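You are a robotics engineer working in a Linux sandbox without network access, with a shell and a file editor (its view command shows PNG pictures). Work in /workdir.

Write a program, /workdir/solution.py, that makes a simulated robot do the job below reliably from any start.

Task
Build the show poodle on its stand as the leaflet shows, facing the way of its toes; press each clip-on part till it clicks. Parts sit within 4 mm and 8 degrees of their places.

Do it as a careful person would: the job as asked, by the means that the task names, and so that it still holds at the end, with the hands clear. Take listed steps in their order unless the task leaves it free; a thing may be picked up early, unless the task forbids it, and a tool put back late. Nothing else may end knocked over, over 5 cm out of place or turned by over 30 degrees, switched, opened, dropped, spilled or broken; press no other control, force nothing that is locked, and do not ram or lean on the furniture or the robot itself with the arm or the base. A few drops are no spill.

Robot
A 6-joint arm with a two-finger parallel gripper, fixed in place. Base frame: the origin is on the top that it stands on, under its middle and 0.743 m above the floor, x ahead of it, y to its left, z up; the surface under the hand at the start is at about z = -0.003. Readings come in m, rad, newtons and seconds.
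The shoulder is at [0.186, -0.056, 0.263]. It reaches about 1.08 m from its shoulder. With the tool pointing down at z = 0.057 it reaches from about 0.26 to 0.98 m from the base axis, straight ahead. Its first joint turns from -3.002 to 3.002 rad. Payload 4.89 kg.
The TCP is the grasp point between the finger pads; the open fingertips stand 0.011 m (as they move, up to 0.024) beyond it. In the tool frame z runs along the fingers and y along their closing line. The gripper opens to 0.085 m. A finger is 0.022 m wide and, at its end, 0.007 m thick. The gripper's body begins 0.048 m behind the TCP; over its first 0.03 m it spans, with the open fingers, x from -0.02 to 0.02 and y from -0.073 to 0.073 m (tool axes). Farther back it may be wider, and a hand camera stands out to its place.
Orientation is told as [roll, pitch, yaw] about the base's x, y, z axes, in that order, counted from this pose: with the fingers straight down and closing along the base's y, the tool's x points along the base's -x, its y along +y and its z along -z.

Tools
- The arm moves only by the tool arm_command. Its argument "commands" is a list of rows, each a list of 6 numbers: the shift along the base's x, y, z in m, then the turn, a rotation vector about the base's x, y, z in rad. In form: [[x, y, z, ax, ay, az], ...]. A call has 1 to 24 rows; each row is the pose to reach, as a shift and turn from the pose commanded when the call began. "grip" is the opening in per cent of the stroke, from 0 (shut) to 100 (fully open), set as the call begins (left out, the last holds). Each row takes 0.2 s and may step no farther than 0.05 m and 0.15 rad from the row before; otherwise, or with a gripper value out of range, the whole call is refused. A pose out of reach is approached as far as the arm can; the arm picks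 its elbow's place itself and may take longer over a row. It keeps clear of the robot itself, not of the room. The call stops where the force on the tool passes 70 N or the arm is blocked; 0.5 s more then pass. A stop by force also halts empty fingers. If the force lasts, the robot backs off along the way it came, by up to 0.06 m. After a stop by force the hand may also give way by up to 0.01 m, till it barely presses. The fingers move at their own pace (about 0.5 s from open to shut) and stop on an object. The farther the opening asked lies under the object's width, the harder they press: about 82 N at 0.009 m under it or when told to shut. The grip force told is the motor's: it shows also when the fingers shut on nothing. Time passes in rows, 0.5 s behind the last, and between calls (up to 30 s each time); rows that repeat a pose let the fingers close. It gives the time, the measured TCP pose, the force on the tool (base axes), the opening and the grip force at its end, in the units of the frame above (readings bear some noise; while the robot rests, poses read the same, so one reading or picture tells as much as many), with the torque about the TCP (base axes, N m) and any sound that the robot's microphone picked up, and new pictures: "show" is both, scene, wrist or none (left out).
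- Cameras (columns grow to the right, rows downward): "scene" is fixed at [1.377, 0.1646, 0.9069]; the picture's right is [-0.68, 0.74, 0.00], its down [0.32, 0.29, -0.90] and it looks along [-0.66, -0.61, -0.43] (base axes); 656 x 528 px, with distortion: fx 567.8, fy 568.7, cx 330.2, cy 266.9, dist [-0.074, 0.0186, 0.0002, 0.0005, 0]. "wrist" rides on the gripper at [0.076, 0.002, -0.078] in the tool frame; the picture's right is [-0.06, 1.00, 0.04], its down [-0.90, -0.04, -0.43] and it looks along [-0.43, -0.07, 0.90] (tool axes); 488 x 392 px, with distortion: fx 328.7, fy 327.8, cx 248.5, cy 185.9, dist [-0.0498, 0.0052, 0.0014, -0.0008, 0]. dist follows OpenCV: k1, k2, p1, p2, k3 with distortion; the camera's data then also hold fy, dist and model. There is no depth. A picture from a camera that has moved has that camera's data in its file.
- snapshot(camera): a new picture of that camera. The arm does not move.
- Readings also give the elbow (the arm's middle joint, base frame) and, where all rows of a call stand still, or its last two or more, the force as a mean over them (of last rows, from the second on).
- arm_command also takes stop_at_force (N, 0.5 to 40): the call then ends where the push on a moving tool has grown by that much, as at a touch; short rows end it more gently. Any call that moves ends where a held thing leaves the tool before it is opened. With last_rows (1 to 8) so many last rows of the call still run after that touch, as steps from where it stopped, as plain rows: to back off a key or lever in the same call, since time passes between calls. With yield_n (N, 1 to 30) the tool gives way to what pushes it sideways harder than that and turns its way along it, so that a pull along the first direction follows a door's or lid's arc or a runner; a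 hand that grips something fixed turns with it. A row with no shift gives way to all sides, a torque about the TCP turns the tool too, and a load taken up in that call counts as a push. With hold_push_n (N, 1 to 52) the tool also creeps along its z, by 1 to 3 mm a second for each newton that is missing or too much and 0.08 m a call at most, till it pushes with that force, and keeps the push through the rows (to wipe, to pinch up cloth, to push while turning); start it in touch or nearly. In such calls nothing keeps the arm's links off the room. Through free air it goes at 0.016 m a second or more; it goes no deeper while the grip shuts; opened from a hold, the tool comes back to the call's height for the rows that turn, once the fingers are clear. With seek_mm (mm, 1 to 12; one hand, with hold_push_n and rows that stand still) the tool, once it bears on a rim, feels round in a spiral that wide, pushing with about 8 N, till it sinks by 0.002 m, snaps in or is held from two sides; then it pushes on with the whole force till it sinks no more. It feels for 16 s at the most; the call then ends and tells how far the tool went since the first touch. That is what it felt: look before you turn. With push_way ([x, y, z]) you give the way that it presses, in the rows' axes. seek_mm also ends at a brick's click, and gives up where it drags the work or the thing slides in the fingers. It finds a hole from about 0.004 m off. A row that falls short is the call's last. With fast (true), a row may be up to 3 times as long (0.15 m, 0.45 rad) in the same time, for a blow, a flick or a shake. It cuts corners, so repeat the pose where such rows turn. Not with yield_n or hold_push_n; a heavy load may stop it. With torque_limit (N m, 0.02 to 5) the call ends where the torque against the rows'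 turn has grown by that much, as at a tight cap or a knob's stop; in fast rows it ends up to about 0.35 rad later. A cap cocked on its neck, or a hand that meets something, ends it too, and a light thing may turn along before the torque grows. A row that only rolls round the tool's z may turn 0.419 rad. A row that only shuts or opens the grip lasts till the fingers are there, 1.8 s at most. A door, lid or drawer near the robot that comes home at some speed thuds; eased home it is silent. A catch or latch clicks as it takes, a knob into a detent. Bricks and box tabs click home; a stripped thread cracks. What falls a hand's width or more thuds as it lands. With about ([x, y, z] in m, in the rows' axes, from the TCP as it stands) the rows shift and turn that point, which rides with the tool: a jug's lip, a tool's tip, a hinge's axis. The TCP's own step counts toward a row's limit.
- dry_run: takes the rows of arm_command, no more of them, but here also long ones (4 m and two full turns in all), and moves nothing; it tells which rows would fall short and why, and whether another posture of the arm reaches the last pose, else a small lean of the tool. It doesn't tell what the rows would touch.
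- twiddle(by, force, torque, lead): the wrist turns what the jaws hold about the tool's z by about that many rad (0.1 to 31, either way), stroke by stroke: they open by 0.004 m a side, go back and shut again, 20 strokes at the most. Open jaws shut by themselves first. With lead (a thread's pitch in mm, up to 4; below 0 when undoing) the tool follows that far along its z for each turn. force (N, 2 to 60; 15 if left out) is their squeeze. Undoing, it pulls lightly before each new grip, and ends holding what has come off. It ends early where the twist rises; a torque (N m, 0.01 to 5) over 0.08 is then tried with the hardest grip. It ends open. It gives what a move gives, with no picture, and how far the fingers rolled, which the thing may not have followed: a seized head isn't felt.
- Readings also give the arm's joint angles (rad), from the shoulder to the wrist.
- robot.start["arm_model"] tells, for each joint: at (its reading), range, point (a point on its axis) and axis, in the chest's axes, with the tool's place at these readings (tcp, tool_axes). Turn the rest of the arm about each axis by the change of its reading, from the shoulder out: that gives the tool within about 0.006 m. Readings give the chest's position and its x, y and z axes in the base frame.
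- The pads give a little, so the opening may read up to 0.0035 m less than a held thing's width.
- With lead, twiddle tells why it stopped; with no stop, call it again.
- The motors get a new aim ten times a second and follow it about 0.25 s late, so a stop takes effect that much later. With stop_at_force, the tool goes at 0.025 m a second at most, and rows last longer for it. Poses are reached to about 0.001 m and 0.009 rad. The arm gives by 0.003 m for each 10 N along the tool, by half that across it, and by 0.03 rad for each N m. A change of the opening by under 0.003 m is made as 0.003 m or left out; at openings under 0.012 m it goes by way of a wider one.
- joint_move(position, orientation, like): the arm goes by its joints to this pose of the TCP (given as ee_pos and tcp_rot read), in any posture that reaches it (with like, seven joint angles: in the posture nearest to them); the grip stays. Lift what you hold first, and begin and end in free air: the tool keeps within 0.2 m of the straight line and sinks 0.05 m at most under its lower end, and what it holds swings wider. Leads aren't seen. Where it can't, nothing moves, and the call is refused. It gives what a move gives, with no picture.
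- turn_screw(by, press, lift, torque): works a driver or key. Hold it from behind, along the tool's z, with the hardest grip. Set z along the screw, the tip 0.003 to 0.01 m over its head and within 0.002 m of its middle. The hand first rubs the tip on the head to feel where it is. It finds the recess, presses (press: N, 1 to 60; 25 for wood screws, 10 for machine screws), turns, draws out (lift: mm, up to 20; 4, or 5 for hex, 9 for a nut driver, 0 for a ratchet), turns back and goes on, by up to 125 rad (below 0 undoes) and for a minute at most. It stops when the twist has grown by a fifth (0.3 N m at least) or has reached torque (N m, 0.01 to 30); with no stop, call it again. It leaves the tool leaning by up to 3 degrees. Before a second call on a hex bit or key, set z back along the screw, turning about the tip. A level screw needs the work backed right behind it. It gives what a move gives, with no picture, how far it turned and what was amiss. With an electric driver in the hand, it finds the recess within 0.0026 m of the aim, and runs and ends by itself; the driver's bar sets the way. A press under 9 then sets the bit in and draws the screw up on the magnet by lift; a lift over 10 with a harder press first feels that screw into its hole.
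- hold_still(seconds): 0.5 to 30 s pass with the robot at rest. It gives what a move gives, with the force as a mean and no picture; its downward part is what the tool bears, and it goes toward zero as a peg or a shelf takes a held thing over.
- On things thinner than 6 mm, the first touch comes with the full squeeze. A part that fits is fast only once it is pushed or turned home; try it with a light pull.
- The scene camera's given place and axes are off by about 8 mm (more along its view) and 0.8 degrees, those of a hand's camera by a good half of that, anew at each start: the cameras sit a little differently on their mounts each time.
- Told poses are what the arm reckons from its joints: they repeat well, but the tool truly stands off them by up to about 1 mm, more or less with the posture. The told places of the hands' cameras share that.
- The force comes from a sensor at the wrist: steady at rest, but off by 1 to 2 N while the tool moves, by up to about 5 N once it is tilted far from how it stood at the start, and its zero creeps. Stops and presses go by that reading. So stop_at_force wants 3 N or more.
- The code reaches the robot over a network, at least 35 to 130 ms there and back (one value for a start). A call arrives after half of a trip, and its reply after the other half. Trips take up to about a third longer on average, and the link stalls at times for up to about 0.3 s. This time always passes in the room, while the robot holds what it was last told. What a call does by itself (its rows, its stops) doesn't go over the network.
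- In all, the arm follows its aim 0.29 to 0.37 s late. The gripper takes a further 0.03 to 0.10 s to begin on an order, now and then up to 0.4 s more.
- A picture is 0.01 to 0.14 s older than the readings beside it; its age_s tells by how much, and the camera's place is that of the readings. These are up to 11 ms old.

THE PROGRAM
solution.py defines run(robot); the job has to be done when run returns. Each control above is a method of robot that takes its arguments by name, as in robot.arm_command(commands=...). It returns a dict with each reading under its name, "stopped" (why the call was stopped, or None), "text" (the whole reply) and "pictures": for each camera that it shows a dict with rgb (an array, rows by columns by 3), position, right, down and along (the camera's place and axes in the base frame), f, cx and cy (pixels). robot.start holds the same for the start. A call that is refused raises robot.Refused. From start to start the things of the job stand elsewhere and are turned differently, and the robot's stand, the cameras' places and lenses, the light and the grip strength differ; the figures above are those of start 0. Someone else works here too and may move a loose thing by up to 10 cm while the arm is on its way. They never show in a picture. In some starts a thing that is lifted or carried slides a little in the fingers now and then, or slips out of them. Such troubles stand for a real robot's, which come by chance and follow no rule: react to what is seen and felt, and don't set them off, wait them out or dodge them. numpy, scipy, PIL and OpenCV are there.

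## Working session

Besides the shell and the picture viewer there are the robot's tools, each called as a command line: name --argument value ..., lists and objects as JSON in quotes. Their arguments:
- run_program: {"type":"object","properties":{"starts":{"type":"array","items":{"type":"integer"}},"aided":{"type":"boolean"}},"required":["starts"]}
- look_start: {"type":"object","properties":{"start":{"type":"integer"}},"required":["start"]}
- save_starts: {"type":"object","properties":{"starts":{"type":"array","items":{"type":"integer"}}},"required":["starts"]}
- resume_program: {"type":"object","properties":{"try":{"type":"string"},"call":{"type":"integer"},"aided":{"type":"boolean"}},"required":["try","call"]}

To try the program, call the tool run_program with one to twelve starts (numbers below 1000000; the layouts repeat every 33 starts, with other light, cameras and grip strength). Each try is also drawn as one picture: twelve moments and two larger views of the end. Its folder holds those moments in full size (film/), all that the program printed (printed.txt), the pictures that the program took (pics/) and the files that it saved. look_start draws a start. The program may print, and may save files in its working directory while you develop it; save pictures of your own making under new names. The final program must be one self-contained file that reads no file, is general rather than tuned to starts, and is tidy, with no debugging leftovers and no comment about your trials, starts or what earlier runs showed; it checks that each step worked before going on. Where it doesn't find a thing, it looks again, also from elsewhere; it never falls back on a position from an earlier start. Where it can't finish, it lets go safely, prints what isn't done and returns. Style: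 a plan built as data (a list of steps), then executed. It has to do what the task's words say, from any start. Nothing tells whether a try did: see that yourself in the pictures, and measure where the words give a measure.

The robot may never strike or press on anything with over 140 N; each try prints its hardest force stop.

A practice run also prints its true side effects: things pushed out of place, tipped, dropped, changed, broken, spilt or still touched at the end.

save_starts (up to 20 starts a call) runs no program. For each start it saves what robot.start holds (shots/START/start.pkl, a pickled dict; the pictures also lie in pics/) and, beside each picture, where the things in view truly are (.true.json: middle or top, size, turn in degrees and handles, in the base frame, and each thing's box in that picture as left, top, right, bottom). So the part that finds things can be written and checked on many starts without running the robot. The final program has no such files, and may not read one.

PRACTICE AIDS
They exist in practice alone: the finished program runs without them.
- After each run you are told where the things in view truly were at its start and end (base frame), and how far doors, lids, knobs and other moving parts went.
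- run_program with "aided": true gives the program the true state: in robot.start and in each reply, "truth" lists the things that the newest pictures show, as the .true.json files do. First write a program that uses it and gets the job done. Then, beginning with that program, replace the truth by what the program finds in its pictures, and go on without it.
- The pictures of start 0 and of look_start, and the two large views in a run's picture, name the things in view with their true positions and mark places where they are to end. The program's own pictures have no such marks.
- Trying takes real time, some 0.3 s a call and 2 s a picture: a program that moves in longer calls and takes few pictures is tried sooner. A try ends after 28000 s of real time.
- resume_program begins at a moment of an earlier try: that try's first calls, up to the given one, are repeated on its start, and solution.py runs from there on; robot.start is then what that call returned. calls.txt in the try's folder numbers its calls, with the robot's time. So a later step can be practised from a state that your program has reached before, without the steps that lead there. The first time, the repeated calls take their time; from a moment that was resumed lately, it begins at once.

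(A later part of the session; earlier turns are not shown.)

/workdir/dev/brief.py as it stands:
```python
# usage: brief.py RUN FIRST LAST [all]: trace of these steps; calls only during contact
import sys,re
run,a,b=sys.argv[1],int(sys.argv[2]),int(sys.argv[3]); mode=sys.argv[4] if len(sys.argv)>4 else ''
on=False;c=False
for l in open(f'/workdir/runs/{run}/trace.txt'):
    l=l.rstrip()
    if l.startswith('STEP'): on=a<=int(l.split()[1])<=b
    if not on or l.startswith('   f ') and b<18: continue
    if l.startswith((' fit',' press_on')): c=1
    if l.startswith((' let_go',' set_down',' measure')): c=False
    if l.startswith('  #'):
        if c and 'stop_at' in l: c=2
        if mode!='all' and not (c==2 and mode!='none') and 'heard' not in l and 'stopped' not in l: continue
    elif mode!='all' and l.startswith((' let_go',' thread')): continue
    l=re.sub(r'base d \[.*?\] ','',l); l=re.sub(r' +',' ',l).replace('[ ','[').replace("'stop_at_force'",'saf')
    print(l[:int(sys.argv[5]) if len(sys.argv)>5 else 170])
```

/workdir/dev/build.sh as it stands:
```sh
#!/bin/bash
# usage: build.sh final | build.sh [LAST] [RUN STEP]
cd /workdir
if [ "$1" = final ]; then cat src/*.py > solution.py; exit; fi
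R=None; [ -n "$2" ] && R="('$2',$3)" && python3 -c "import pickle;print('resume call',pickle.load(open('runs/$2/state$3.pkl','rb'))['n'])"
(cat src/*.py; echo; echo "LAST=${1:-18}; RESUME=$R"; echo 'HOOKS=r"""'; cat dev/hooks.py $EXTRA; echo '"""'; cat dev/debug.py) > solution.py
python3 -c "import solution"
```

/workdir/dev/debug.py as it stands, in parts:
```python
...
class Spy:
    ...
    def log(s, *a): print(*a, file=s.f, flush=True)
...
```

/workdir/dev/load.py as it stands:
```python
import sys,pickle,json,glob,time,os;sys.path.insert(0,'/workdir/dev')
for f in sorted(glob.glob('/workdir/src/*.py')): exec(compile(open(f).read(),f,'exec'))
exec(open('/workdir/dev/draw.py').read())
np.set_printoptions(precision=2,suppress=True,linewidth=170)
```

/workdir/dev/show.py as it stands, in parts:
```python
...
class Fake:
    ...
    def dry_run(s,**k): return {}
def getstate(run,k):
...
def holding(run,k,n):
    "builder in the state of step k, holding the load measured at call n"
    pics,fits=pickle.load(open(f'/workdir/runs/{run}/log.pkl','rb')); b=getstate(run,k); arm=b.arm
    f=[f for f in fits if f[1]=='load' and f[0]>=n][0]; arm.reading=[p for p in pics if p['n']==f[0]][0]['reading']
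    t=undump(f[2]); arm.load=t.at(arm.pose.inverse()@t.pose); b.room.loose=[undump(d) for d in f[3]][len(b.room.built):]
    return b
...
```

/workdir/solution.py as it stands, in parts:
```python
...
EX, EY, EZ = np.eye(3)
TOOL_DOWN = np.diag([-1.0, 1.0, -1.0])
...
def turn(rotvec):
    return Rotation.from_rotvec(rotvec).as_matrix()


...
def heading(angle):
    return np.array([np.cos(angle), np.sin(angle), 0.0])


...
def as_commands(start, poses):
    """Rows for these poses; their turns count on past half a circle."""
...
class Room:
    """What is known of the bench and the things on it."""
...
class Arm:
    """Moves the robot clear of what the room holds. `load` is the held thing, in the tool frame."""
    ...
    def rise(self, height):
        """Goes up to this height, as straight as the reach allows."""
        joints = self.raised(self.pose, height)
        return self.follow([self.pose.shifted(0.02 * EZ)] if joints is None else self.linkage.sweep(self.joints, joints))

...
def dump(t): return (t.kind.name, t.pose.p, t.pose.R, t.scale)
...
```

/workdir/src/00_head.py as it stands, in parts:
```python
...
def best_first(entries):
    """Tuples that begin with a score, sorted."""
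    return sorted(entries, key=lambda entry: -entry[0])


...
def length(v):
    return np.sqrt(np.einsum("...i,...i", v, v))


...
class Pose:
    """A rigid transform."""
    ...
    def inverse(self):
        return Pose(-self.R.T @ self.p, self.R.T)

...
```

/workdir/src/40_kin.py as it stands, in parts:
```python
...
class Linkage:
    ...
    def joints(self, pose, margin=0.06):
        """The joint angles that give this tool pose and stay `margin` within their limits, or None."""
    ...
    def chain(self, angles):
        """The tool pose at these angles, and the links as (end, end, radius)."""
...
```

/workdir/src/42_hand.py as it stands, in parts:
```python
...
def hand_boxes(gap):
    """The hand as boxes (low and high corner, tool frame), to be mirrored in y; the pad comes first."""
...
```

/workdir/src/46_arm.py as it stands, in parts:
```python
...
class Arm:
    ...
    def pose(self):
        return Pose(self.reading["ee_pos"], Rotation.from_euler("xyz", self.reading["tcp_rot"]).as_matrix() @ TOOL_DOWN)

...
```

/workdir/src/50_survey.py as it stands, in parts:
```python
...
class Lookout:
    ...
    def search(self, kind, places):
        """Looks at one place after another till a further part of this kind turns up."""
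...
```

```bash
cd /workdir && cat > /tmp/t2.py <<'EOF'
__name__='x'; exec(open('/workdir/dev/show.py').read())
run='021_start3'
b=getstate(run,14); arm=b.arm
def selfd(j,gap):
    tool,L=arm.linkage.chain(np.array(j)); out=[]
    for a,c,r in L[:4]:
        P=tool.inverse()(np.linspace(a,c,60)); P[:,1]=abs(P[:,1])
        out.append([length(np.maximum(np.maximum(lo-P,P-hi),0)).min() for lo,hi in hand_boxes(gap)])
    return np.array(out)*1e3
if __name__=='x':
  for j,g in (([-0.09,0.91,2.37,3.48,2.72,-1.78],.035),([-0.09,0.91,2.37,3.48,2.72,-1.78],.085),([-0.09,0.78,2.41,3.39,2.72,-1.78],.085),([-0.21,0.98,2.35,3.78,2.7,-2.05],.02),([-0.29,1.06,2.,3.03,3.,-1.03],.085)):
    print(j,g); print(selfd(j,g)[2:].round())
  R=[]
  for f in sorted(glob.glob('runs/02*/log.pkl')+glob.glob('runs/019*/log.pkl')):
    for p in pickle.load(open(f,'rb'))[0]:
        j=np.delete(p['reading']['joint angles'],2); R.append((j[4],f[5:-8],p['n'],p['who'][-2],j.round(2).tolist(),round(p['reading']['finger_gap']*1e3),selfd(j,min(p['reading']['finger_gap'],.085)).min(0).round().tolist()))
  for r in best_first(R)[:2]+[r for r in best_first(R) if r[0]<2.9][:14]+best_first(R)[-4:]: print(*r[1:])
EOF
python3 /tmp/t2.py
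```

```text
[-0.09, 0.91, 2.37, 3.48, 2.72, -1.78] 0.035
[[155. 133. 109.  83.  48.  67.  71.  60.]
 [143. 121.  98.  70.  46.  67.  80.  53.]]
[-0.09, 0.91, 2.37, 3.48, 2.72, -1.78] 0.085
[[132. 109.  86.  83.  48.  67.  71.  60.]
 [119.  97.  73.  70.  46.  67.  80.  53.]]
[-0.09, 0.78, 2.41, 3.39, 2.72, -1.78] 0.085
[[132. 109.  86.  83.  48.  69.  78.  63.]
 [119.  97.  73.  70.  46.  67.  80.  53.]]
[-0.21, 0.98, 2.35, 3.78, 2.7, -2.05] 0.02
[[163. 141. 118.  86.  52.  66.  70.  58.]
 [152. 130. 108.  74.  50.  68.  90.  44.]]
[-0.29, 1.06, 2.0, 3.03, 3.0, -1.03] 0.085
[[123. 102.  82.  78.  50.  45.  30.  34.]
 [107.  88.  69.  65.  49.  45.  47.  34.]]
021_start3 988 look [-0.29, 1.05, 2.0, 3.0, 3.0, -1.02] 83 [108.0, 89.0, 69.0, 66.0, 50.0, 45.0, 31.0, 34.0]
021_start3 989 look [-0.29, 1.05, 2.0, 3.0, 3.0, -1.02] 83 [108.0, 89.0, 69.0, 66.0, 50.0, 45.0, 31.0, 34.0]
021_start7 470 set_down [-0.09, 0.78, 2.03, 1.37, 2.82, -0.11] 22 [143.0, 126.0, 108.0, 97.0, 85.0, 63.0, 3.0, 45.0]
019_start1 442 set_down [-0.95, 1.16, 1.07, 1.52, 2.81, -0.84] 20 [143.0, 126.0, 107.0, 97.0, 82.0, 52.0, 14.0, 30.0]
019_start1 538 set_down [-0.93, 1.2, 0.97, 1.42, 2.79, -0.78] 20 [146.0, 128.0, 111.0, 101.0, 86.0, 55.0, 9.0, 30.0]
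021_start8 477 set_down [-0.9, 1.25, 0.86, 1.31, 2.78, -0.76] 20 [147.0, 130.0, 113.0, 103.0, 88.0, 56.0, 8.0, 30.0]
021_start9 342 set_down [0.34, 0.84, 1.75, 1.45, 2.76, -0.4] 32 [150.0, 134.0, 117.0, 107.0, 94.0, 66.0, 9.0, 38.0]
019_start32 314 set_down [-1.03, 1.26, 0.79, 1.76, 2.75, -1.27] 34 [142.0, 123.0, 100.0, 84.0, 64.0, 51.0, 50.0, 41.0]
021_start2 234 set_down [-0.21, 1.0, 1.42, 1.95, 2.75, -1.07] 34 [145.0, 126.0, 106.0, 95.0, 76.0, 51.0, 32.0, 35.0]
021_start6 1203 set_down [0.1, 0.87, 1.98, 2.59, 2.75, -1.31] 21 [146.0, 126.0, 103.0, 82.0, 61.0, 52.0, 53.0, 43.0]
019_start1 356 set_down [-0.95, 1.14, 1.08, 1.65, 2.74, -0.96] 30 [148.0, 130.0, 112.0, 101.0, 84.0, 53.0, 21.0, 32.0]
019_start29 376 set_down [1.57, 1.01, 1.38, 1.13, 2.73, -0.27] 32 [151.0, 134.0, 117.0, 107.0, 93.0, 67.0, 9.0, 42.0]
019_start1 1054 set_down [-0.37, 0.82, 2.21, 2.97, 2.72, -1.5] 11 [151.0, 130.0, 107.0, 77.0, 55.0, 58.0, 67.0, 51.0]
021_start4 428 set_down [-0.44, 1.27, 0.75, 1.1, 2.71, -0.6] 22 [156.0, 140.0, 123.0, 113.0, 97.0, 65.0, 10.0, 31.0]
021_start3 979 set_down [-0.21, 0.98, 2.35, 3.78, 2.7, -2.05] 20 [152.0, 131.0, 108.0, 74.0, 50.0, 67.0, 71.0, 44.0]
021_start3 238 set_down [-0.51, 1.1, 1.08, 1.52, 2.69, -0.85] 33 [154.0, 138.0, 121.0, 111.0, 93.0, 58.0, 13.0, 31.0]
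019_start28 359 set_down [-1.34, 1.0, 1.11, 1.43, 0.79, 0.71] 22 [265.0, 241.0, 220.0, 202.0, 157.0, 106.0, 113.0, 30.0]
019_start28 454 set_down [-1.34, 0.99, 1.13, 1.47, 0.79, -2.38] 22 [265.0, 241.0, 220.0, 201.0, 156.0, 103.0, 154.0, 30.0]
021_start6 885 set_down [-1.34, 1.32, 0.52, 0.93, 0.68, 0.55] 19 [266.0, 242.0, 222.0, 205.0, 161.0, 108.0, 110.0, 30.0]
021_start2 432 set_down [-1.26, 1.18, 0.85, 1.2, 0.61, 0.64] 23 [265.0, 241.0, 221.0, 203.0, 159.0, 107.0, 111.0, 30.0]
```

```bash
cd /workdir && python3 dev/brief.py 021_start7 14 14 all 230 | awk '/dry/{c++; if(c>6 && c%150) next} {print}' | head -40; grep -h " dry " runs/02*/trace.txt | sed 's/.*dry//; s/[0-9.]\+/N/g' | cut -c1-130 | sort | uniq -c | sort -rn | head
```

```text
STEP 14 ear call 757 t 1158 cpu 118
 #759 t1164 21 [-154.2 271.5 46.6] {'grip': 100.0} -> [333.8 -249.2 362.8] F [-1.1, -0.8, 0.9] gap 84.8/0
 #760 t1167 12 [-55. 67.1 -246.9] {'grip': 100.0} -> [279. -182.4 116.6] F [-1.4, -0.3, 0.7] gap 84.8/0
 #761 pic look
 #763 t1173 21 [-47.2 6.5 76. ] {'grip': 100.0} -> [231.9 -176.5 192.2] F [-0.6, -0.5, -1.0] gap 84.8/0
 #764 pic look
 measure ear [229.6 -193.1 6.5] moved [0.2 0.1 0.4] tilt 84 err [-0.4 -0.1 0.5] truetilt 85 like 1.00 views 2
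 #765 dry would fall short: row 20, 21, 22 (row 20: the arm would meet the robot's body; short by 0.028 m and 0.0 rad; no clear posture reac
 #766 dry would fall short: row 22, 23, 24 (row 22: the arm would meet the robot's body; short by 0.028 m and 0.0 rad; no clear posture reac
 #767 dry would fall short: row 22, 23, 24 (row 22: the arm would meet the robot's body; short by 0.028 m and 0.0 rad; no clear posture reac
 #768 dry would fall short: row 22, 23, 24 (row 22: the arm would meet the robot's body; short by 0.028 m and 0.0 rad; no clear posture reac
 #769 dry would fall short: row 23, 24 (row 23: the arm would meet the robot's body; short by 0.063 m and 0.0 rad; no clear posture reaches
 #770 dry would fall short: row 23, 24 (row 23: the arm would meet the robot's body; short by 0.063 m and 0.0 rad; no clear posture reaches
 #779 t1180 21 [13.8 12.4 66.6] {'grip': 47.9} -> [245.3 -163.6 258.4] F [-1.1, 0.2, 0.7] gap 41.3/0
 #780 t1182 9 [4.9 1.1 -215.9] {'grip': 47.9} -> [250.2 -162.9 43.1] F [-0.7, 0.4, 1.3] gap 41.3/0
 #781 pic pick
 grasp w24.7 o40.7 m-1.1 tilt46 slant38 1
 #782 t1185 10 [-12.9 -19.2 -22.9] {saf: 6} -> [239.6 -177.8 24.7] F [-0.6, 0.2, 0.9] gap 41.3/0 {'out of reach, approached as far as the arm can': "row 9 (row 9: the arm would meet the robot's body; short by 0.006 m and 0.0 rad)"
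 #783 t1186 2 [-2.3 -4.3 -4.5] -> [239.7 -177.8 24.7] F [-0.6, 0.3, 0.8] gap 41.3/0 {'out of reach, approached as far as the arm can': "row 1 (row 1: the arm would meet the robot's body; short by 0.007 m and 0.0 rad)"}
 #784 t1187 2 [-2.4 -4.3 -4.5] -> [239.7 -177.8 24.7] F [-0.4, 0.4, 1.2] gap 41.3/0 {'out of reach, approached as far as the arm can': "row 1 (row 1: the arm would meet the robot's body; short by 0.007 m and 0.0 rad)"}
 #785 t1188 2 [-2.4 -4.3 -4.5] -> [239.7 -177.8 24.7] F [-0.8, 0.5, 1.1] gap 41.3/0 {'out of reach, approached as far as the arm can': "row 1 (row 1: the arm would meet the robot's body; short by 0.007 m and 0.0 rad)"}
 #786 t1190 3 [0. 0. 0.] {'grip': 16.1} -> [239.7 -177.7 24.6] F [-0.5, 0.4, 1.1] gap 20.8/45
 gap 20.8/45 True
 #787 t1191 4 [0. 0. 16.] -> [240.4 -178.3 40. ] F [-0.7, 0.6, 0.6] gap 20.8/44
 #788 t1193 4 [-0. 0. 20.] -> [240.5 -178.2 60.6] F [-1.0, 0.2, 0.8] gap 20.8/44
 #789 pic check_load
 load d [0.1 0.2 -0.1] rot [0.2 1.1 -0.2] slant 38.6 agree 0.94 err [0.1 0. 0.7] truetilt 86
 fit
 set_down
 #926 dry would fall short: row 1, 2, 3, 4, 5 (row 1: the arm would meet the robot's body; short by 0.005 m and 0.0 rad; another posture of
 TROUBLE there is no place to put it down
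 set_down
 #1076 dry would fall short: row 1, 2, 3, 4, 5, 6, 7, 8, 9, 10, 11, 12, 13 (row 1: the arm would meet the robot's body; short by 0.005 m and
 #1226 dry would fall short: row 1, 2, 3, 4, 5, 6, 7, 8, 9 (row 1: the arm would meet the robot's body; short by 0.034 m and 0.0 rad; another
 TROUBLE there is no place to put it down
 set_down
 #1376 dry would fall short: row 1, 2, 3, 4 (row 1: the arm would meet the robot's body; short by 0.034 m and 0.0 rad; another posture of the
 TROUBLE there is no place to put it down
 set_down
 #1526 dry would fall short: row 1, 2, 3, 4, 5, 6, 7, 8 (row 1: the arm would meet the robot's body; short by 0.005 m and 0.0 rad; another po
    259  would fall short: row N, N, N, N, N, N, N (row N: the arm would meet the robot's body; short by N m and N rad; another postu
    207  would fall short: row N, N, N, N, N, N (row N: the arm would meet the robot's body; short by N m and N rad; another posture 
    159  would fall short: row N, N, N, N, N, N, N, N (row N: the arm would meet the robot's body; short by N m and N rad; another po
    126  would fall short: row N, N, N, N, N, N, N, N, N (row N: the arm would meet the robot's body; short by N m and N rad; another
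    122  would fall short: row N, N, N, N, N (row N: the arm would meet the robot's body; short by N m and N rad; another posture of 
    109  would fall short: row N, N (row N: the arm would meet the robot's body; short by N m and N rad; no clear posture reaches 
     90  would fall short: row N, N, N, N, N, N, N, N, N, N (row N: the arm would meet the robot's body; short by N m and N rad; ano
     84  would fall short: row N (row N: the arm would meet the robot's body; short by N m and N rad; no clear posture reaches the 
     65  would fall short: row N, N, N, N (row N: the arm would meet the robot's body; short by N m and N rad; another posture of the
     61  would fall short: row N, N, N (row N: the arm would meet the robot's body; short by N m and N rad; no clear posture reac
```

```bash
cd /workdir && grep -c " dry " runs/021*/trace.txt runs/019*/trace.txt | tr '\n' ' '; grep -h "out of reach" runs/021*/trace.txt runs/019*/trace.txt | wc -l; cat > /tmp/t2.py <<'EOF'
__name__='x'; exec(open('/workdir/dev/show.py').read())
run='021_start7'
b=holding(run,14,789); arm=b.arm
for P in (arm.pose, Pose((.2397,-.1778,.0247),arm.pose.R),Pose((.2502,-.1629,.0431),arm.pose.R),Pose((.2502,-.1629,.25),arm.pose.R)):
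    j=arm.linkage.joints(P,-1); print(j, P.R[:,2], P.R[:,0])
    for a,c,r in arm.linkage.chain(j)[1]: print('   ',(a-arm.linkage.base)*1e3,(c-arm.linkage.base)*1e3)
print(arm.linkage.base, b.arm.robot.start['arm_model']['point'])
EOF
python3 /tmp/t2.py; ls runs/021_start7/film
```

```text
runs/021_start2/trace.txt:65 runs/021_start25/trace.txt:105 runs/021_start3/trace.txt:0 runs/021_start32/trace.txt:0 runs/021_start4/trace.txt:28 runs/021_start5/trace.txt:123 runs/021_start6/trace.txt:0 runs/021_start7/trace.txt:1325 runs/021_start8/trace.txt:0 runs/021_start9/trace.txt:0 runs/019_start1/trace.txt:0 runs/019_start2/trace.txt:0 runs/019_start25/trace.txt:0 runs/019_start28/trace.txt:39 runs/019_start29/trace.txt:0 runs/019_start3/trace.txt:13 runs/019_start32/trace.txt:0 runs/019_start4/trace.txt:76 runs/019_start7/trace.txt:146 runs/019_start9/trace.txt:0 17
[-0.62  0.64  2.78  3.43  2.38 -1.59] [-0.41 -0.59 -0.69] [-0.39 -0.57  0.72]
    [ 80.06 112.4    0.  ] [286.34 -34.54 341.3 ]
    [286.34 -34.54 341.3 ] [ 206.28 -146.94  341.3 ]
    [ 206.28 -146.94  341.3 ] [120.36 -85.73 -36.24]
    [ 108.76 -102.02  -36.24] [198.1   23.41 -36.24]
    [177.74  37.91 -36.64] [279.54 -34.6  -34.67]
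    [289.77 -19.77 -17.34] [ 234.52  -99.87 -110.91]
[-0.62  0.85  2.75  3.62  2.38 -1.59] [-0.41 -0.59 -0.69] [-0.39 -0.57  0.72]
    [ 80.13 112.36   0.  ] [340.93 -73.64 279.3 ]
    [340.93 -73.64 279.3 ] [ 260.81 -186.    279.3 ]
    [ 260.81 -186.    279.3 ] [119.53 -85.25 -72.2 ]
    [ 107.92 -101.53  -72.2 ] [197.34  23.85 -72.2 ]
    [176.99  38.37 -72.61] [278.74 -34.2  -70.57]
    [288.97 -19.37 -53.24] [ 233.72  -99.47 -146.81]
[-0.55  0.68  2.75  3.37  2.37 -1.49] [-0.41 -0.59 -0.69] [-0.39 -0.57  0.72]
    [ 71.8  117.85   0.  ] [300.86 -21.7  329.67]
    [300.86 -21.7  329.67] [ 229.07 -139.55  329.67]
    [ 229.07 -139.55  329.67] [134.27 -81.8  -46.29]
    [123.87 -98.88 -46.29] [203.99  32.63 -46.29]
    [182.68  45.62 -44.82] [289.24 -19.3  -52.17]
    [299.47  -4.47 -34.84] [ 244.22  -84.57 -128.41]
[-0.55 -0.38  2.59  2.15  2.37 -1.49] [-0.41 -0.59 -0.69] [-0.39 -0.57  0.72]
    [ 71.8  117.85   0.  ] [-62.31 199.55 394.93]
    [-62.31 199.55 394.93] [-134.11   81.7   394.93]
    [-134.11   81.7   394.93] [134.27 -81.8  160.61]
    [123.87 -98.88 160.61] [203.99  32.63 160.61]
    [182.68  45.62 162.08] [289.24 -19.3  154.73]
    [299.47  -4.47 172.06] [244.22 -84.57  78.49]
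[0.06 0.   0.26] [[0.06, 0.0, 0.0], [0.1614, 0.0936, 0.0], [0.1614, 0.0936, 0.0], [0.0491, 0.0221, 0.4244], [0.306, -0.2559, 0.3226], [0.3993, -0.1697, 0.3226], [0.4671, -0.2433, 0.2226]]
00_0s.png
01_34s.png
02_116s.png
03_167s.png
04_238s.png
05_375s.png
06_525s.png
07_803s.png
08_942s.png
09_1108s.png
10_1363s.png
11_1519s.png
```

```bash
cd /workdir && (cat src/*.py; cat <<'EOF'


def run(robot):
    import re, pickle
    arm = Arm(robot, Room()); K = arm.linkage
    arm.rise(0.45)
    rng = np.random.default_rng(0); out = []
    while len(out) < 400:
        p = rng.uniform(0.16, 0.5) * heading(rng.uniform(-1.9, 1.2)) + EZ * rng.uniform(0.0, 0.4) ** 1.3 + [0.06, 0, 0.02]
        R = turn(rng.uniform(0, 1.3) * heading(rng.uniform(0, 6.28))) @ turn(rng.uniform(0, 6.28) * EZ) @ TOOL_DOWN
        j = K.joints(Pose(p, R), 0)
        if j is None or (j[2] < 2.4 and rng.random() < .7): continue
        mid = np.r_[j[0], 0.3, 1.9, 2.2, np.pi / 2, j[5]]
        J = [arm.joints + (mid - arm.joints) * k / 6 for k in range(1, 7)] + [mid + (j - mid) * (k / 18) ** .6 for k in range(1, 19)]
        try: r = robot.dry_run(commands=as_commands(arm.pose, [K.chain(x)[0] for x in J]))
        except robot.Refused: continue
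        out.append((np.array(J), r.get('would fall short')))
    pickle.dump(out, open('probe.pkl', 'wb'))
    print(sum(o[1] is not None for o in out))
EOF
) > solution.py
```

```text
(no output)
```

run_program --starts '[7]' --aided true

```text
start 7: the program ran to its end; ended at 42 s after 402 calls; force stops 0; side effects: none; picture: runs/022_start7/film.png
truly, at the start (base frame, m): poodle stand middle [0.5, -0.442, 0.036], turned -154.0 degrees; ankle cuff middle [0.512, -0.843, 0.017], turned 150.0 degrees; ankle cuff middle [0.358, -0.206, 0.017], turned -57.0 degrees; ankle cuff middle [0.526, -0.654, 0.017], turned 38.0 degrees; poodle body middle [0.634, -0.7, 0.062], turned -68.0 degrees; poodle neck middle [0.637, -0.13, 0.016], turned 179.0 degrees; mane ring middle [0.557, -0.128, 0.014], turned -60.0 degrees; model collar middle [0.602, -0.238, 0.008], turned -132.0 degrees; foreleg middle [0.456, -0.7, 0.013], turned -57.0 degrees; foreleg middle [0.43, -0.736, 0.013], turned -56.0 degrees; hind leg middle [0.354, -0.787, 0.009], turned 171.0 degrees; hind leg middle [0.303, -0.874, 0.009], turned 133.0 degrees; poodle head middle [0.502, -0.29, 0.029], turned -147.0 degrees; poodle ear middle [0.23, -0.193, 0.006], turned -125.0 degrees; poodle ear middle [0.378, -0.285, 0.022], turned 170.0 degrees; topknot middle [0.442, -0.108, 0.017], turned 147.0 degrees
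truly, at the end (base frame, m): poodle stand middle [0.5, -0.442, 0.036], turned -154.0 degrees; ankle cuff middle [0.512, -0.843, 0.017], turned 150.0 degrees; ankle cuff middle [0.358, -0.206, 0.017], turned -57.0 degrees; ankle cuff middle [0.527, -0.719, 0.017], turned -21.0 degrees; ankle cuff middle [0.526, -0.654, 0.017], turned 38.0 degrees; poodle body middle [0.634, -0.7, 0.062], turned -68.0 degrees; poodle neck middle [0.637, -0.13, 0.016], turned 179.0 degrees; mane ring middle [0.557, -0.128, 0.014], turned -60.0 degrees; model collar middle [0.602, -0.238, 0.008], turned -132.0 degrees; foreleg middle [0.456, -0.7, 0.013], turned -57.0 degrees; foreleg middle [0.43, -0.736, 0.013], turned -56.0 degrees; hind leg middle [0.354, -0.787, 0.009], turned 171.0 degrees; hind leg middle [0.303, -0.874, 0.009], turned 133.0 degrees; poodle head middle [0.502, -0.29, 0.029], turned -147.0 degrees; poodle ear middle [0.23, -0.193, 0.006], turned -125.0 degrees; poodle ear middle [0.378, -0.285, 0.022], turned 170.0 degrees
114
```

```bash
cd /workdir && dev/build.sh && cat > /tmp/t2.py <<'EOF'
__name__='x'; exec(open('/workdir/dev/show.py').read())
import re, collections
b=getstate('021_start7',14); K=b.arm.linkage
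D=pickle.load(open('runs/022_start7/probe.pkl','rb'))
def feats(j):
    tool,L=K.chain(j); w=L[2][1]-K.base; out=heading(j[0])
    col=np.linspace(K.base*[1,1,0],K.base,20)
    def d(a,c):
        P=tool.inverse()(np.linspace(a,c,40)); P[:,1]=abs(P[:,1]); return np.array([length(np.maximum(np.maximum(lo-P,P-hi),0)).min() for lo,hi in hand_boxes(.085)])
    A=d(K.base*[1,1,0],K.base); F=np.minimum(d(*L[2][:2]),d(*L[3][:2])); U=d(*L[0][:2])
    return np.array([w@out,w[2],A[:6].min(),A[6],A[7],F[:6].min(),F[6],U[:6].min(),U[6],U[7]])*1e3
good=[];bad=[]
for J,r in D:
    k=24 if r is None else int(re.search(r'row (\d+)',r)[1])-1
    good+=[feats(j) for j in J[6:k]]
    if r: bad.append((feats(J[k]),feats(J[k-1]),re.search(r': (.*?);',r)[1],J[k]))
good=np.array(good); print(collections.Counter(x[2] for x in bad))
for lo in range(-200,300,25):
    g=good[(good[:,1]>=lo)&(good[:,1]<lo+25)]; B=[x[0][0] for x in bad if lo<=x[0][1]<lo+25]
    print(lo,np.sort(g[:,0])[:3].round(),np.sort(B)[::-1][:8].round())
print(good.min(0))
for x in bad:
    if x[0][0]>165: print(x[0].round(),x[3].round(1),x[2][:20])
EOF
python3 /tmp/t2.py
```

```text
Counter({"the arm would meet the robot's body": 114})
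-200 [] []
-175 [] []
-150 [216. 227. 238.] []
-125 [216. 222. 227.] [255. 253. 251. 241. 212.]
-100 [156. 164. 171.] [161. 152. 142.]
-75 [151. 162. 174.] [363.]
-50 [149. 162. 172.] [263. 136.]
-25 [145. 153. 154.] [222. 148. 147. 143. 141. 132.]
0 [147. 154. 155.] [264. 258. 253. 147. 146.]
25 [142. 153. 155.] [229. 140. 129.]
50 [133. 141. 141.] [158. 128. 122.]
75 [123. 130. 135.] [203. 110.]
100 [ 98.  99. 101.] [202. 113.  89.]
125 [ 65.  72. 110.] [451. 152.  75.  61.  54.   2.]
150 [11. 21. 51.] [439.]
175 [20. 29. 33.] [443. 443. 443. 443. 443. 443. 443. 443.]
200 [-11.   3.  51.] [439. 439. 439. 439. 439. 439. 439. 439.]
225 [-1. 10. 13.] [301. 300. 298. 293. 271. 253. 201.  77.]
250 [34. 49. 49.] [431. 431. 431. 431. 431. 431. 431. 198.]
275 [60. 72. 80.] [48. 30. -2.]
[ -11.21 -137.26  105.54   72.82  132.57   36.87   15.77   81.49   73.47   94.51]
[431. 261. 500. 457. 497. 106. 107. 440. 410. 405.] [-2.2  0.2  1.8  2.   1.6 -0.8] the arm would meet t
[253. 226. 127. 189. 211. 110. 108.  69. 131. 179.] [-0.5 -0.2  2.3  0.9  1.5 -0.4] the arm would meet t
[443. 175. 494. 559. 492. 103. 152. 433. 508. 391.] [-2.1  0.3  1.9  2.2  1.6 -2.5] the arm would meet t
[443. 175. 486. 536. 511. 111. 137. 441. 486. 400.] [-2.2  0.3  1.9  2.2  1.6 -1.9] the arm would meet t
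[443. 175. 486. 498. 499. 111. 120. 441. 464. 409.] [-2.2  0.3  1.9  2.2  1.6 -1.4] the arm would meet t
[443. 175. 486. 546. 500. 105. 144. 435. 496. 393.] [-1.9  0.3  1.9  2.2  1.6 -2.2] the arm would meet t
[203.  90. 200. 151. 206.  86.  86. 222. 162. 208.] [-1.3  0.   2.6  2.2  2.1  0.2] the arm would meet t
[ 255. -109.  368.  344.  303.  110.  108.  334.  311.  229.] [-1.9  0.9  2.5  3.5  0.8  0.4] the arm would meet t
[439. 218. 485. 551. 498. 103. 148. 433. 502. 399.] [-2.   0.2  1.9  2.1  1.6 -2.4] the arm would meet t
[ 251. -102.  369.  443.  298.  104.  161.  324.  350.  227.] [-1.4  0.8  2.5  3.7  0.8  2.7] the arm would meet t
[443. 175. 510. 455. 498. 113. 107. 457. 402. 406.] [-2.   0.3  1.9  2.2  1.6  0. ] the arm would meet t
[439. 218. 493. 564. 493. 104. 149. 435. 495. 401.] [-2.   0.2  1.9  2.1  1.6  2.2] the arm would meet t
[443. 175. 486. 536. 512. 114. 130. 441. 468. 412.] [-2.2  0.3  1.9  2.2  1.6  1.5] the arm would meet t
[271. 241. 301. 377. 312. 104. 161. 262. 333. 276.] [-1.9 -0.2  2.2  1.6  1.2  2.7] the arm would meet t
[298. 245. 325. 329. 354. 105. 111. 327. 289. 326.] [-1.9 -0.1  2.2  1.9  1.7  0.6] the arm would meet t
[439. 218. 489. 476. 495. 107. 112. 442. 405. 399.] [-2.1  0.2  1.9  2.1  1.6  0.6] the arm would meet t
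[439. 218. 481. 541. 506. 107. 141. 437. 492. 402.] [-2.1  0.2  1.9  2.1  1.6 -2.1] the arm would meet t
[439. 218. 487. 554. 496. 103. 150. 432. 505. 398.] [-2.2  0.2  1.9  2.1  1.6 -2.4] the arm would meet t
[431. 261. 511. 454. 504. 114. 107. 456. 398. 421.] [-2.1  0.2  1.8  2.   1.6 -0. ] the arm would meet t
[443. 175. 493. 477. 492. 107. 112. 442. 407. 391.] [-2.   0.3  1.9  2.2  1.6  0.6] the arm would meet t
[439. 218. 482. 503. 503. 112. 123. 438. 468. 420.] [-2.1  0.2  1.9  2.1  1.6 -1.5] the arm would meet t
[439. 218. 483. 532. 518. 113. 128. 437. 461. 415.] [-2.1  0.2  1.9  2.1  1.6  1.4] the arm would meet t
[ 253. -118.  239.  295.  283.   62.   58.  329.  326.  260.] [-1.5  0.9  2.4  3.   2.5 -1.4] the arm would meet t
[431. 261. 478. 529. 520. 112. 127. 432. 454. 420.] [-2.1  0.2  1.8  2.   1.6  1.3] the arm would meet t
[ 241. -118.  356.  339.  264.  104.  101.  312.  325.  188.] [-1.   0.9  2.5  4.2  1.7 -1.2] the arm would meet t
[443. 175. 496. 577. 495. 106. 165. 442. 524. 403.] [-2.2  0.3  1.9  2.2  1.6 -3. ] the arm would meet t
[443. 175. 496. 471. 491. 107. 110. 443. 403. 392.] [-1.9  0.3  1.9  2.2  1.6  0.5] the arm would meet t
[264.   0. 183. 172. 232.  73.  79. 273. 213. 259.] [-1.1  0.4  2.5  2.1  2.3  0.3] the arm would meet t
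[443. 175. 485. 538. 508. 109. 138. 440. 488. 398.] [-2.   0.3  1.9  2.2  1.6 -2. ] the arm would meet t
[431. 261. 497. 459. 496. 109. 107. 446. 395. 411.] [-2.1  0.2  1.8  2.   1.6  0.3] the arm would meet t
[202. 116. 159. 162. 181. 107. 147.  78. 141. 140.] [-0.9 -0.1  2.6  1.6  1.3 -2.1] the arm would meet t
[439. 218. 516. 456. 507. 113. 107. 453. 398. 410.] [-2.   0.2  1.9  2.1  1.6 -0.2] the arm would meet t
[443. 175. 485. 538. 509. 114. 131. 442. 470. 414.] [-2.2  0.3  1.9  2.2  1.6  1.5] the arm would meet t
[198. 254. 221. 202. 257. 100. 100. 230. 182. 242.] [ 0.6 -0.4  2.3  1.7  1.8  0.2] the arm would meet t
[439. 163. 485. 427. 476. 108. 109. 425. 381. 395.] [-1.9  0.3  1.9  2.   1.4 -0.5] the arm would meet t
[222. -20. 213. 292. 214. 114. 133. 202. 257. 221.] [-1.8  0.5  2.6  2.3  1.1  1.6] the arm would meet t
[443. 175. 511. 455. 498. 114. 107. 457. 403. 407.] [-2.1  0.3  1.9  2.2  1.6  0. ] the arm would meet t
[439. 218. 482. 527. 515. 111. 126. 437. 447. 409.] [-2.2  0.2  1.9  2.1  1.6  1.2] the arm would meet t
[443. 175. 507. 589. 507. 107. 166. 438. 520. 398.] [-2.1  0.3  1.9  2.2  1.6  2.9] the arm would meet t
[443. 175. 494. 569. 491. 104. 159. 436. 517. 395.] [-2.   0.3  1.9  2.2  1.6 -2.8] the arm would meet t
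[439. 218. 483. 548. 500. 109. 138. 437. 479. 415.] [-2.1  0.2  1.9  2.1  1.6  1.8] the arm would meet t
[439. 218. 483. 495. 500. 106. 117. 441. 418. 399.] [-2.1  0.2  1.9  2.1  1.6  0.9] the arm would meet t
[253.  14. 165. 201. 227. 101. 114. 246. 203. 233.] [-1.2  0.4  2.5  2.3  1.9  0.7] the arm would meet t
[443. 175. 494. 563. 491. 104. 147. 437. 492. 395.] [-2.1  0.3  1.9  2.2  1.6  2.1] the arm would meet t
[443. 175. 487. 550. 496. 104. 146. 433. 500. 392.] [-2.1  0.3  1.9  2.2  1.6 -2.3] the arm would meet t
[439. 218. 482. 504. 504. 112. 123. 438. 468. 420.] [-2.   0.2  1.9  2.1  1.6 -1.5] the arm would meet t
[439. 218. 482. 544. 503. 106. 143. 435. 495. 401.] [-2.1  0.2  1.9  2.1  1.6 -2.2] the arm would meet t
[263. -37. 235. 307. 246.  60.  91. 290. 347. 276.] [-0.3  0.6  2.5  2.5  2.6 -2. ] the arm would meet t
[443. 175. 485. 537. 510. 110. 137. 441. 487. 399.] [-2.   0.3  1.9  2.2  1.6 -2. ] the arm would meet t
[443. 175. 494. 563. 491. 103. 155. 433. 512. 393.] [-2.   0.3  1.9  2.2  1.6 -2.6] the arm would meet t
[443. 175. 493. 567. 491. 104. 150. 435. 497. 393.] [-2.   0.3  1.9  2.2  1.6  2.3] the arm would meet t
[168. 201. 249. 230. 250. 107. 107. 237. 183. 228.] [ 0.6 -0.4  2.5  2.2  1.6  0.4] the arm would meet t
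[431. 261. 476. 499. 505. 107. 119. 438. 420. 407.] [-2.   0.2  1.8  2.   1.6  0.9] the arm would meet t
[439. 218. 486. 552. 497. 103. 148. 432. 503. 398.] [-2.   0.2  1.9  2.1  1.6 -2.4] the arm would meet t
[201. 230. 226. 262. 273.  84.  52. 251. 296. 283.] [ 0.7 -0.4  2.4  2.   2.2 -1.1] the arm would meet t
[301. 230. 386. 467. 389. 107. 167. 359. 442. 358.] [-1.9 -0.1  2.2  2.2  1.6  2.9] the arm would meet t
[443. 175. 488. 488. 495. 109. 116. 440. 453. 404.] [-2.2  0.3  1.9  2.2  1.6 -1.3] the arm would meet t
[ 212. -117.  259.  326.  236.   43.   86.  232.  235.  133.] [-0.9  0.9  2.5  4.4  2.6  3.1] the arm would meet t
[439. 218. 484. 492. 499. 110. 117. 437. 457. 414.] [-2.1  0.2  1.9  2.1  1.6 -1.3] the arm would meet t
[439. 218. 482. 523. 512. 114. 130. 438. 475. 421.] [-2.2  0.2  1.9  2.1  1.6 -1.7] the arm would meet t
[451. 148. 471. 543. 478. 105. 146. 428. 481. 400.] [-1.9  0.4  1.9  2.1  1.6  2.1] the arm would meet t
[293. 227. 302. 369. 349. 105. 143. 284. 361. 309.] [-1.9 -0.1  2.2  1.9  1.6 -2.2] the arm would meet t
[443. 175. 504. 587. 504. 106. 164. 436. 517. 396.] [-2.1  0.3  1.9  2.2  1.6  2.8] the arm would meet t
[439. 218. 482. 537. 512. 110. 138. 438. 487. 406.] [-2.   0.2  1.9  2.1  1.6 -2. ] the arm would meet t
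[431. 261. 505. 455. 498. 107. 107. 440. 405. 405.] [-2.1  0.2  1.8  2.   1.6 -0.7] the arm would meet t
[443. 175. 485. 509. 503. 113. 125. 442. 471. 415.] [-2.   0.3  1.9  2.2  1.6 -1.5] the arm would meet t
[258.   0. 170. 195. 220. 112. 138. 193. 250. 227.] [-1.4  0.4  2.5  2.1  1.4 -1.9] the arm would meet t
[229.  32. 339. 316. 283. 111. 107. 290. 245. 244.] [-1.9  0.3  2.6  2.9  0.8  0.4] the arm would meet t
[443. 175. 503. 463. 491. 106. 108. 441. 421. 393.] [-2.   0.3  1.9  2.2  1.6 -0.9] the arm would meet t
[443. 175. 485. 545. 501. 106. 143. 436. 495. 394.] [-2.1  0.3  1.9  2.2  1.6 -2.2] the arm would meet t
[439. 218. 482. 543. 504. 112. 135. 438. 475. 421.] [-2.2  0.2  1.9  2.1  1.6  1.7] the arm would meet t
[439. 218. 488. 556. 495. 106. 143. 438. 487. 407.] [-2.2  0.2  1.9  2.1  1.6  2. ] the arm would meet t
[363. -73. 393. 345. 382.  55.  74. 387. 373. 333.] [0.9 0.7 2.2 2.8 2.6 0.6] the arm would meet t
[439. 218. 516. 456. 507. 114. 107. 453. 398. 410.] [-2.   0.2  1.9  2.1  1.6 -0.1] the arm would meet t
[443. 175. 494. 572. 492. 103. 154. 433. 502. 391.] [-2.2  0.3  1.9  2.2  1.6  2.4] the arm would meet t
[300. 234. 267. 322. 329. 110. 141. 228. 301. 292.] [-1.9 -0.1  2.2  1.6  1.4 -2. ] the arm would meet t
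[431. 261. 476. 522. 515. 110. 125. 433. 441. 414.] [-2.2  0.2  1.8  2.   1.6  1.2] the arm would meet t
[443. 175. 510. 455. 498. 113. 107. 457. 402. 407.] [-1.9  0.3  1.9  2.2  1.6  0. ] the arm would meet t
[443. 175. 489. 552. 495. 103. 148. 433. 502. 391.] [-2.1  0.3  1.9  2.2  1.6 -2.4] the arm would meet t
[443. 175. 516. 457. 504. 111. 107. 447. 399. 395.] [-2.2  0.3  1.9  2.2  1.6 -0.4] the arm would meet t
[443. 175. 487. 550. 497. 108. 139. 440. 480. 406.] [-2.2  0.3  1.9  2.2  1.6  1.8] the arm would meet t
```

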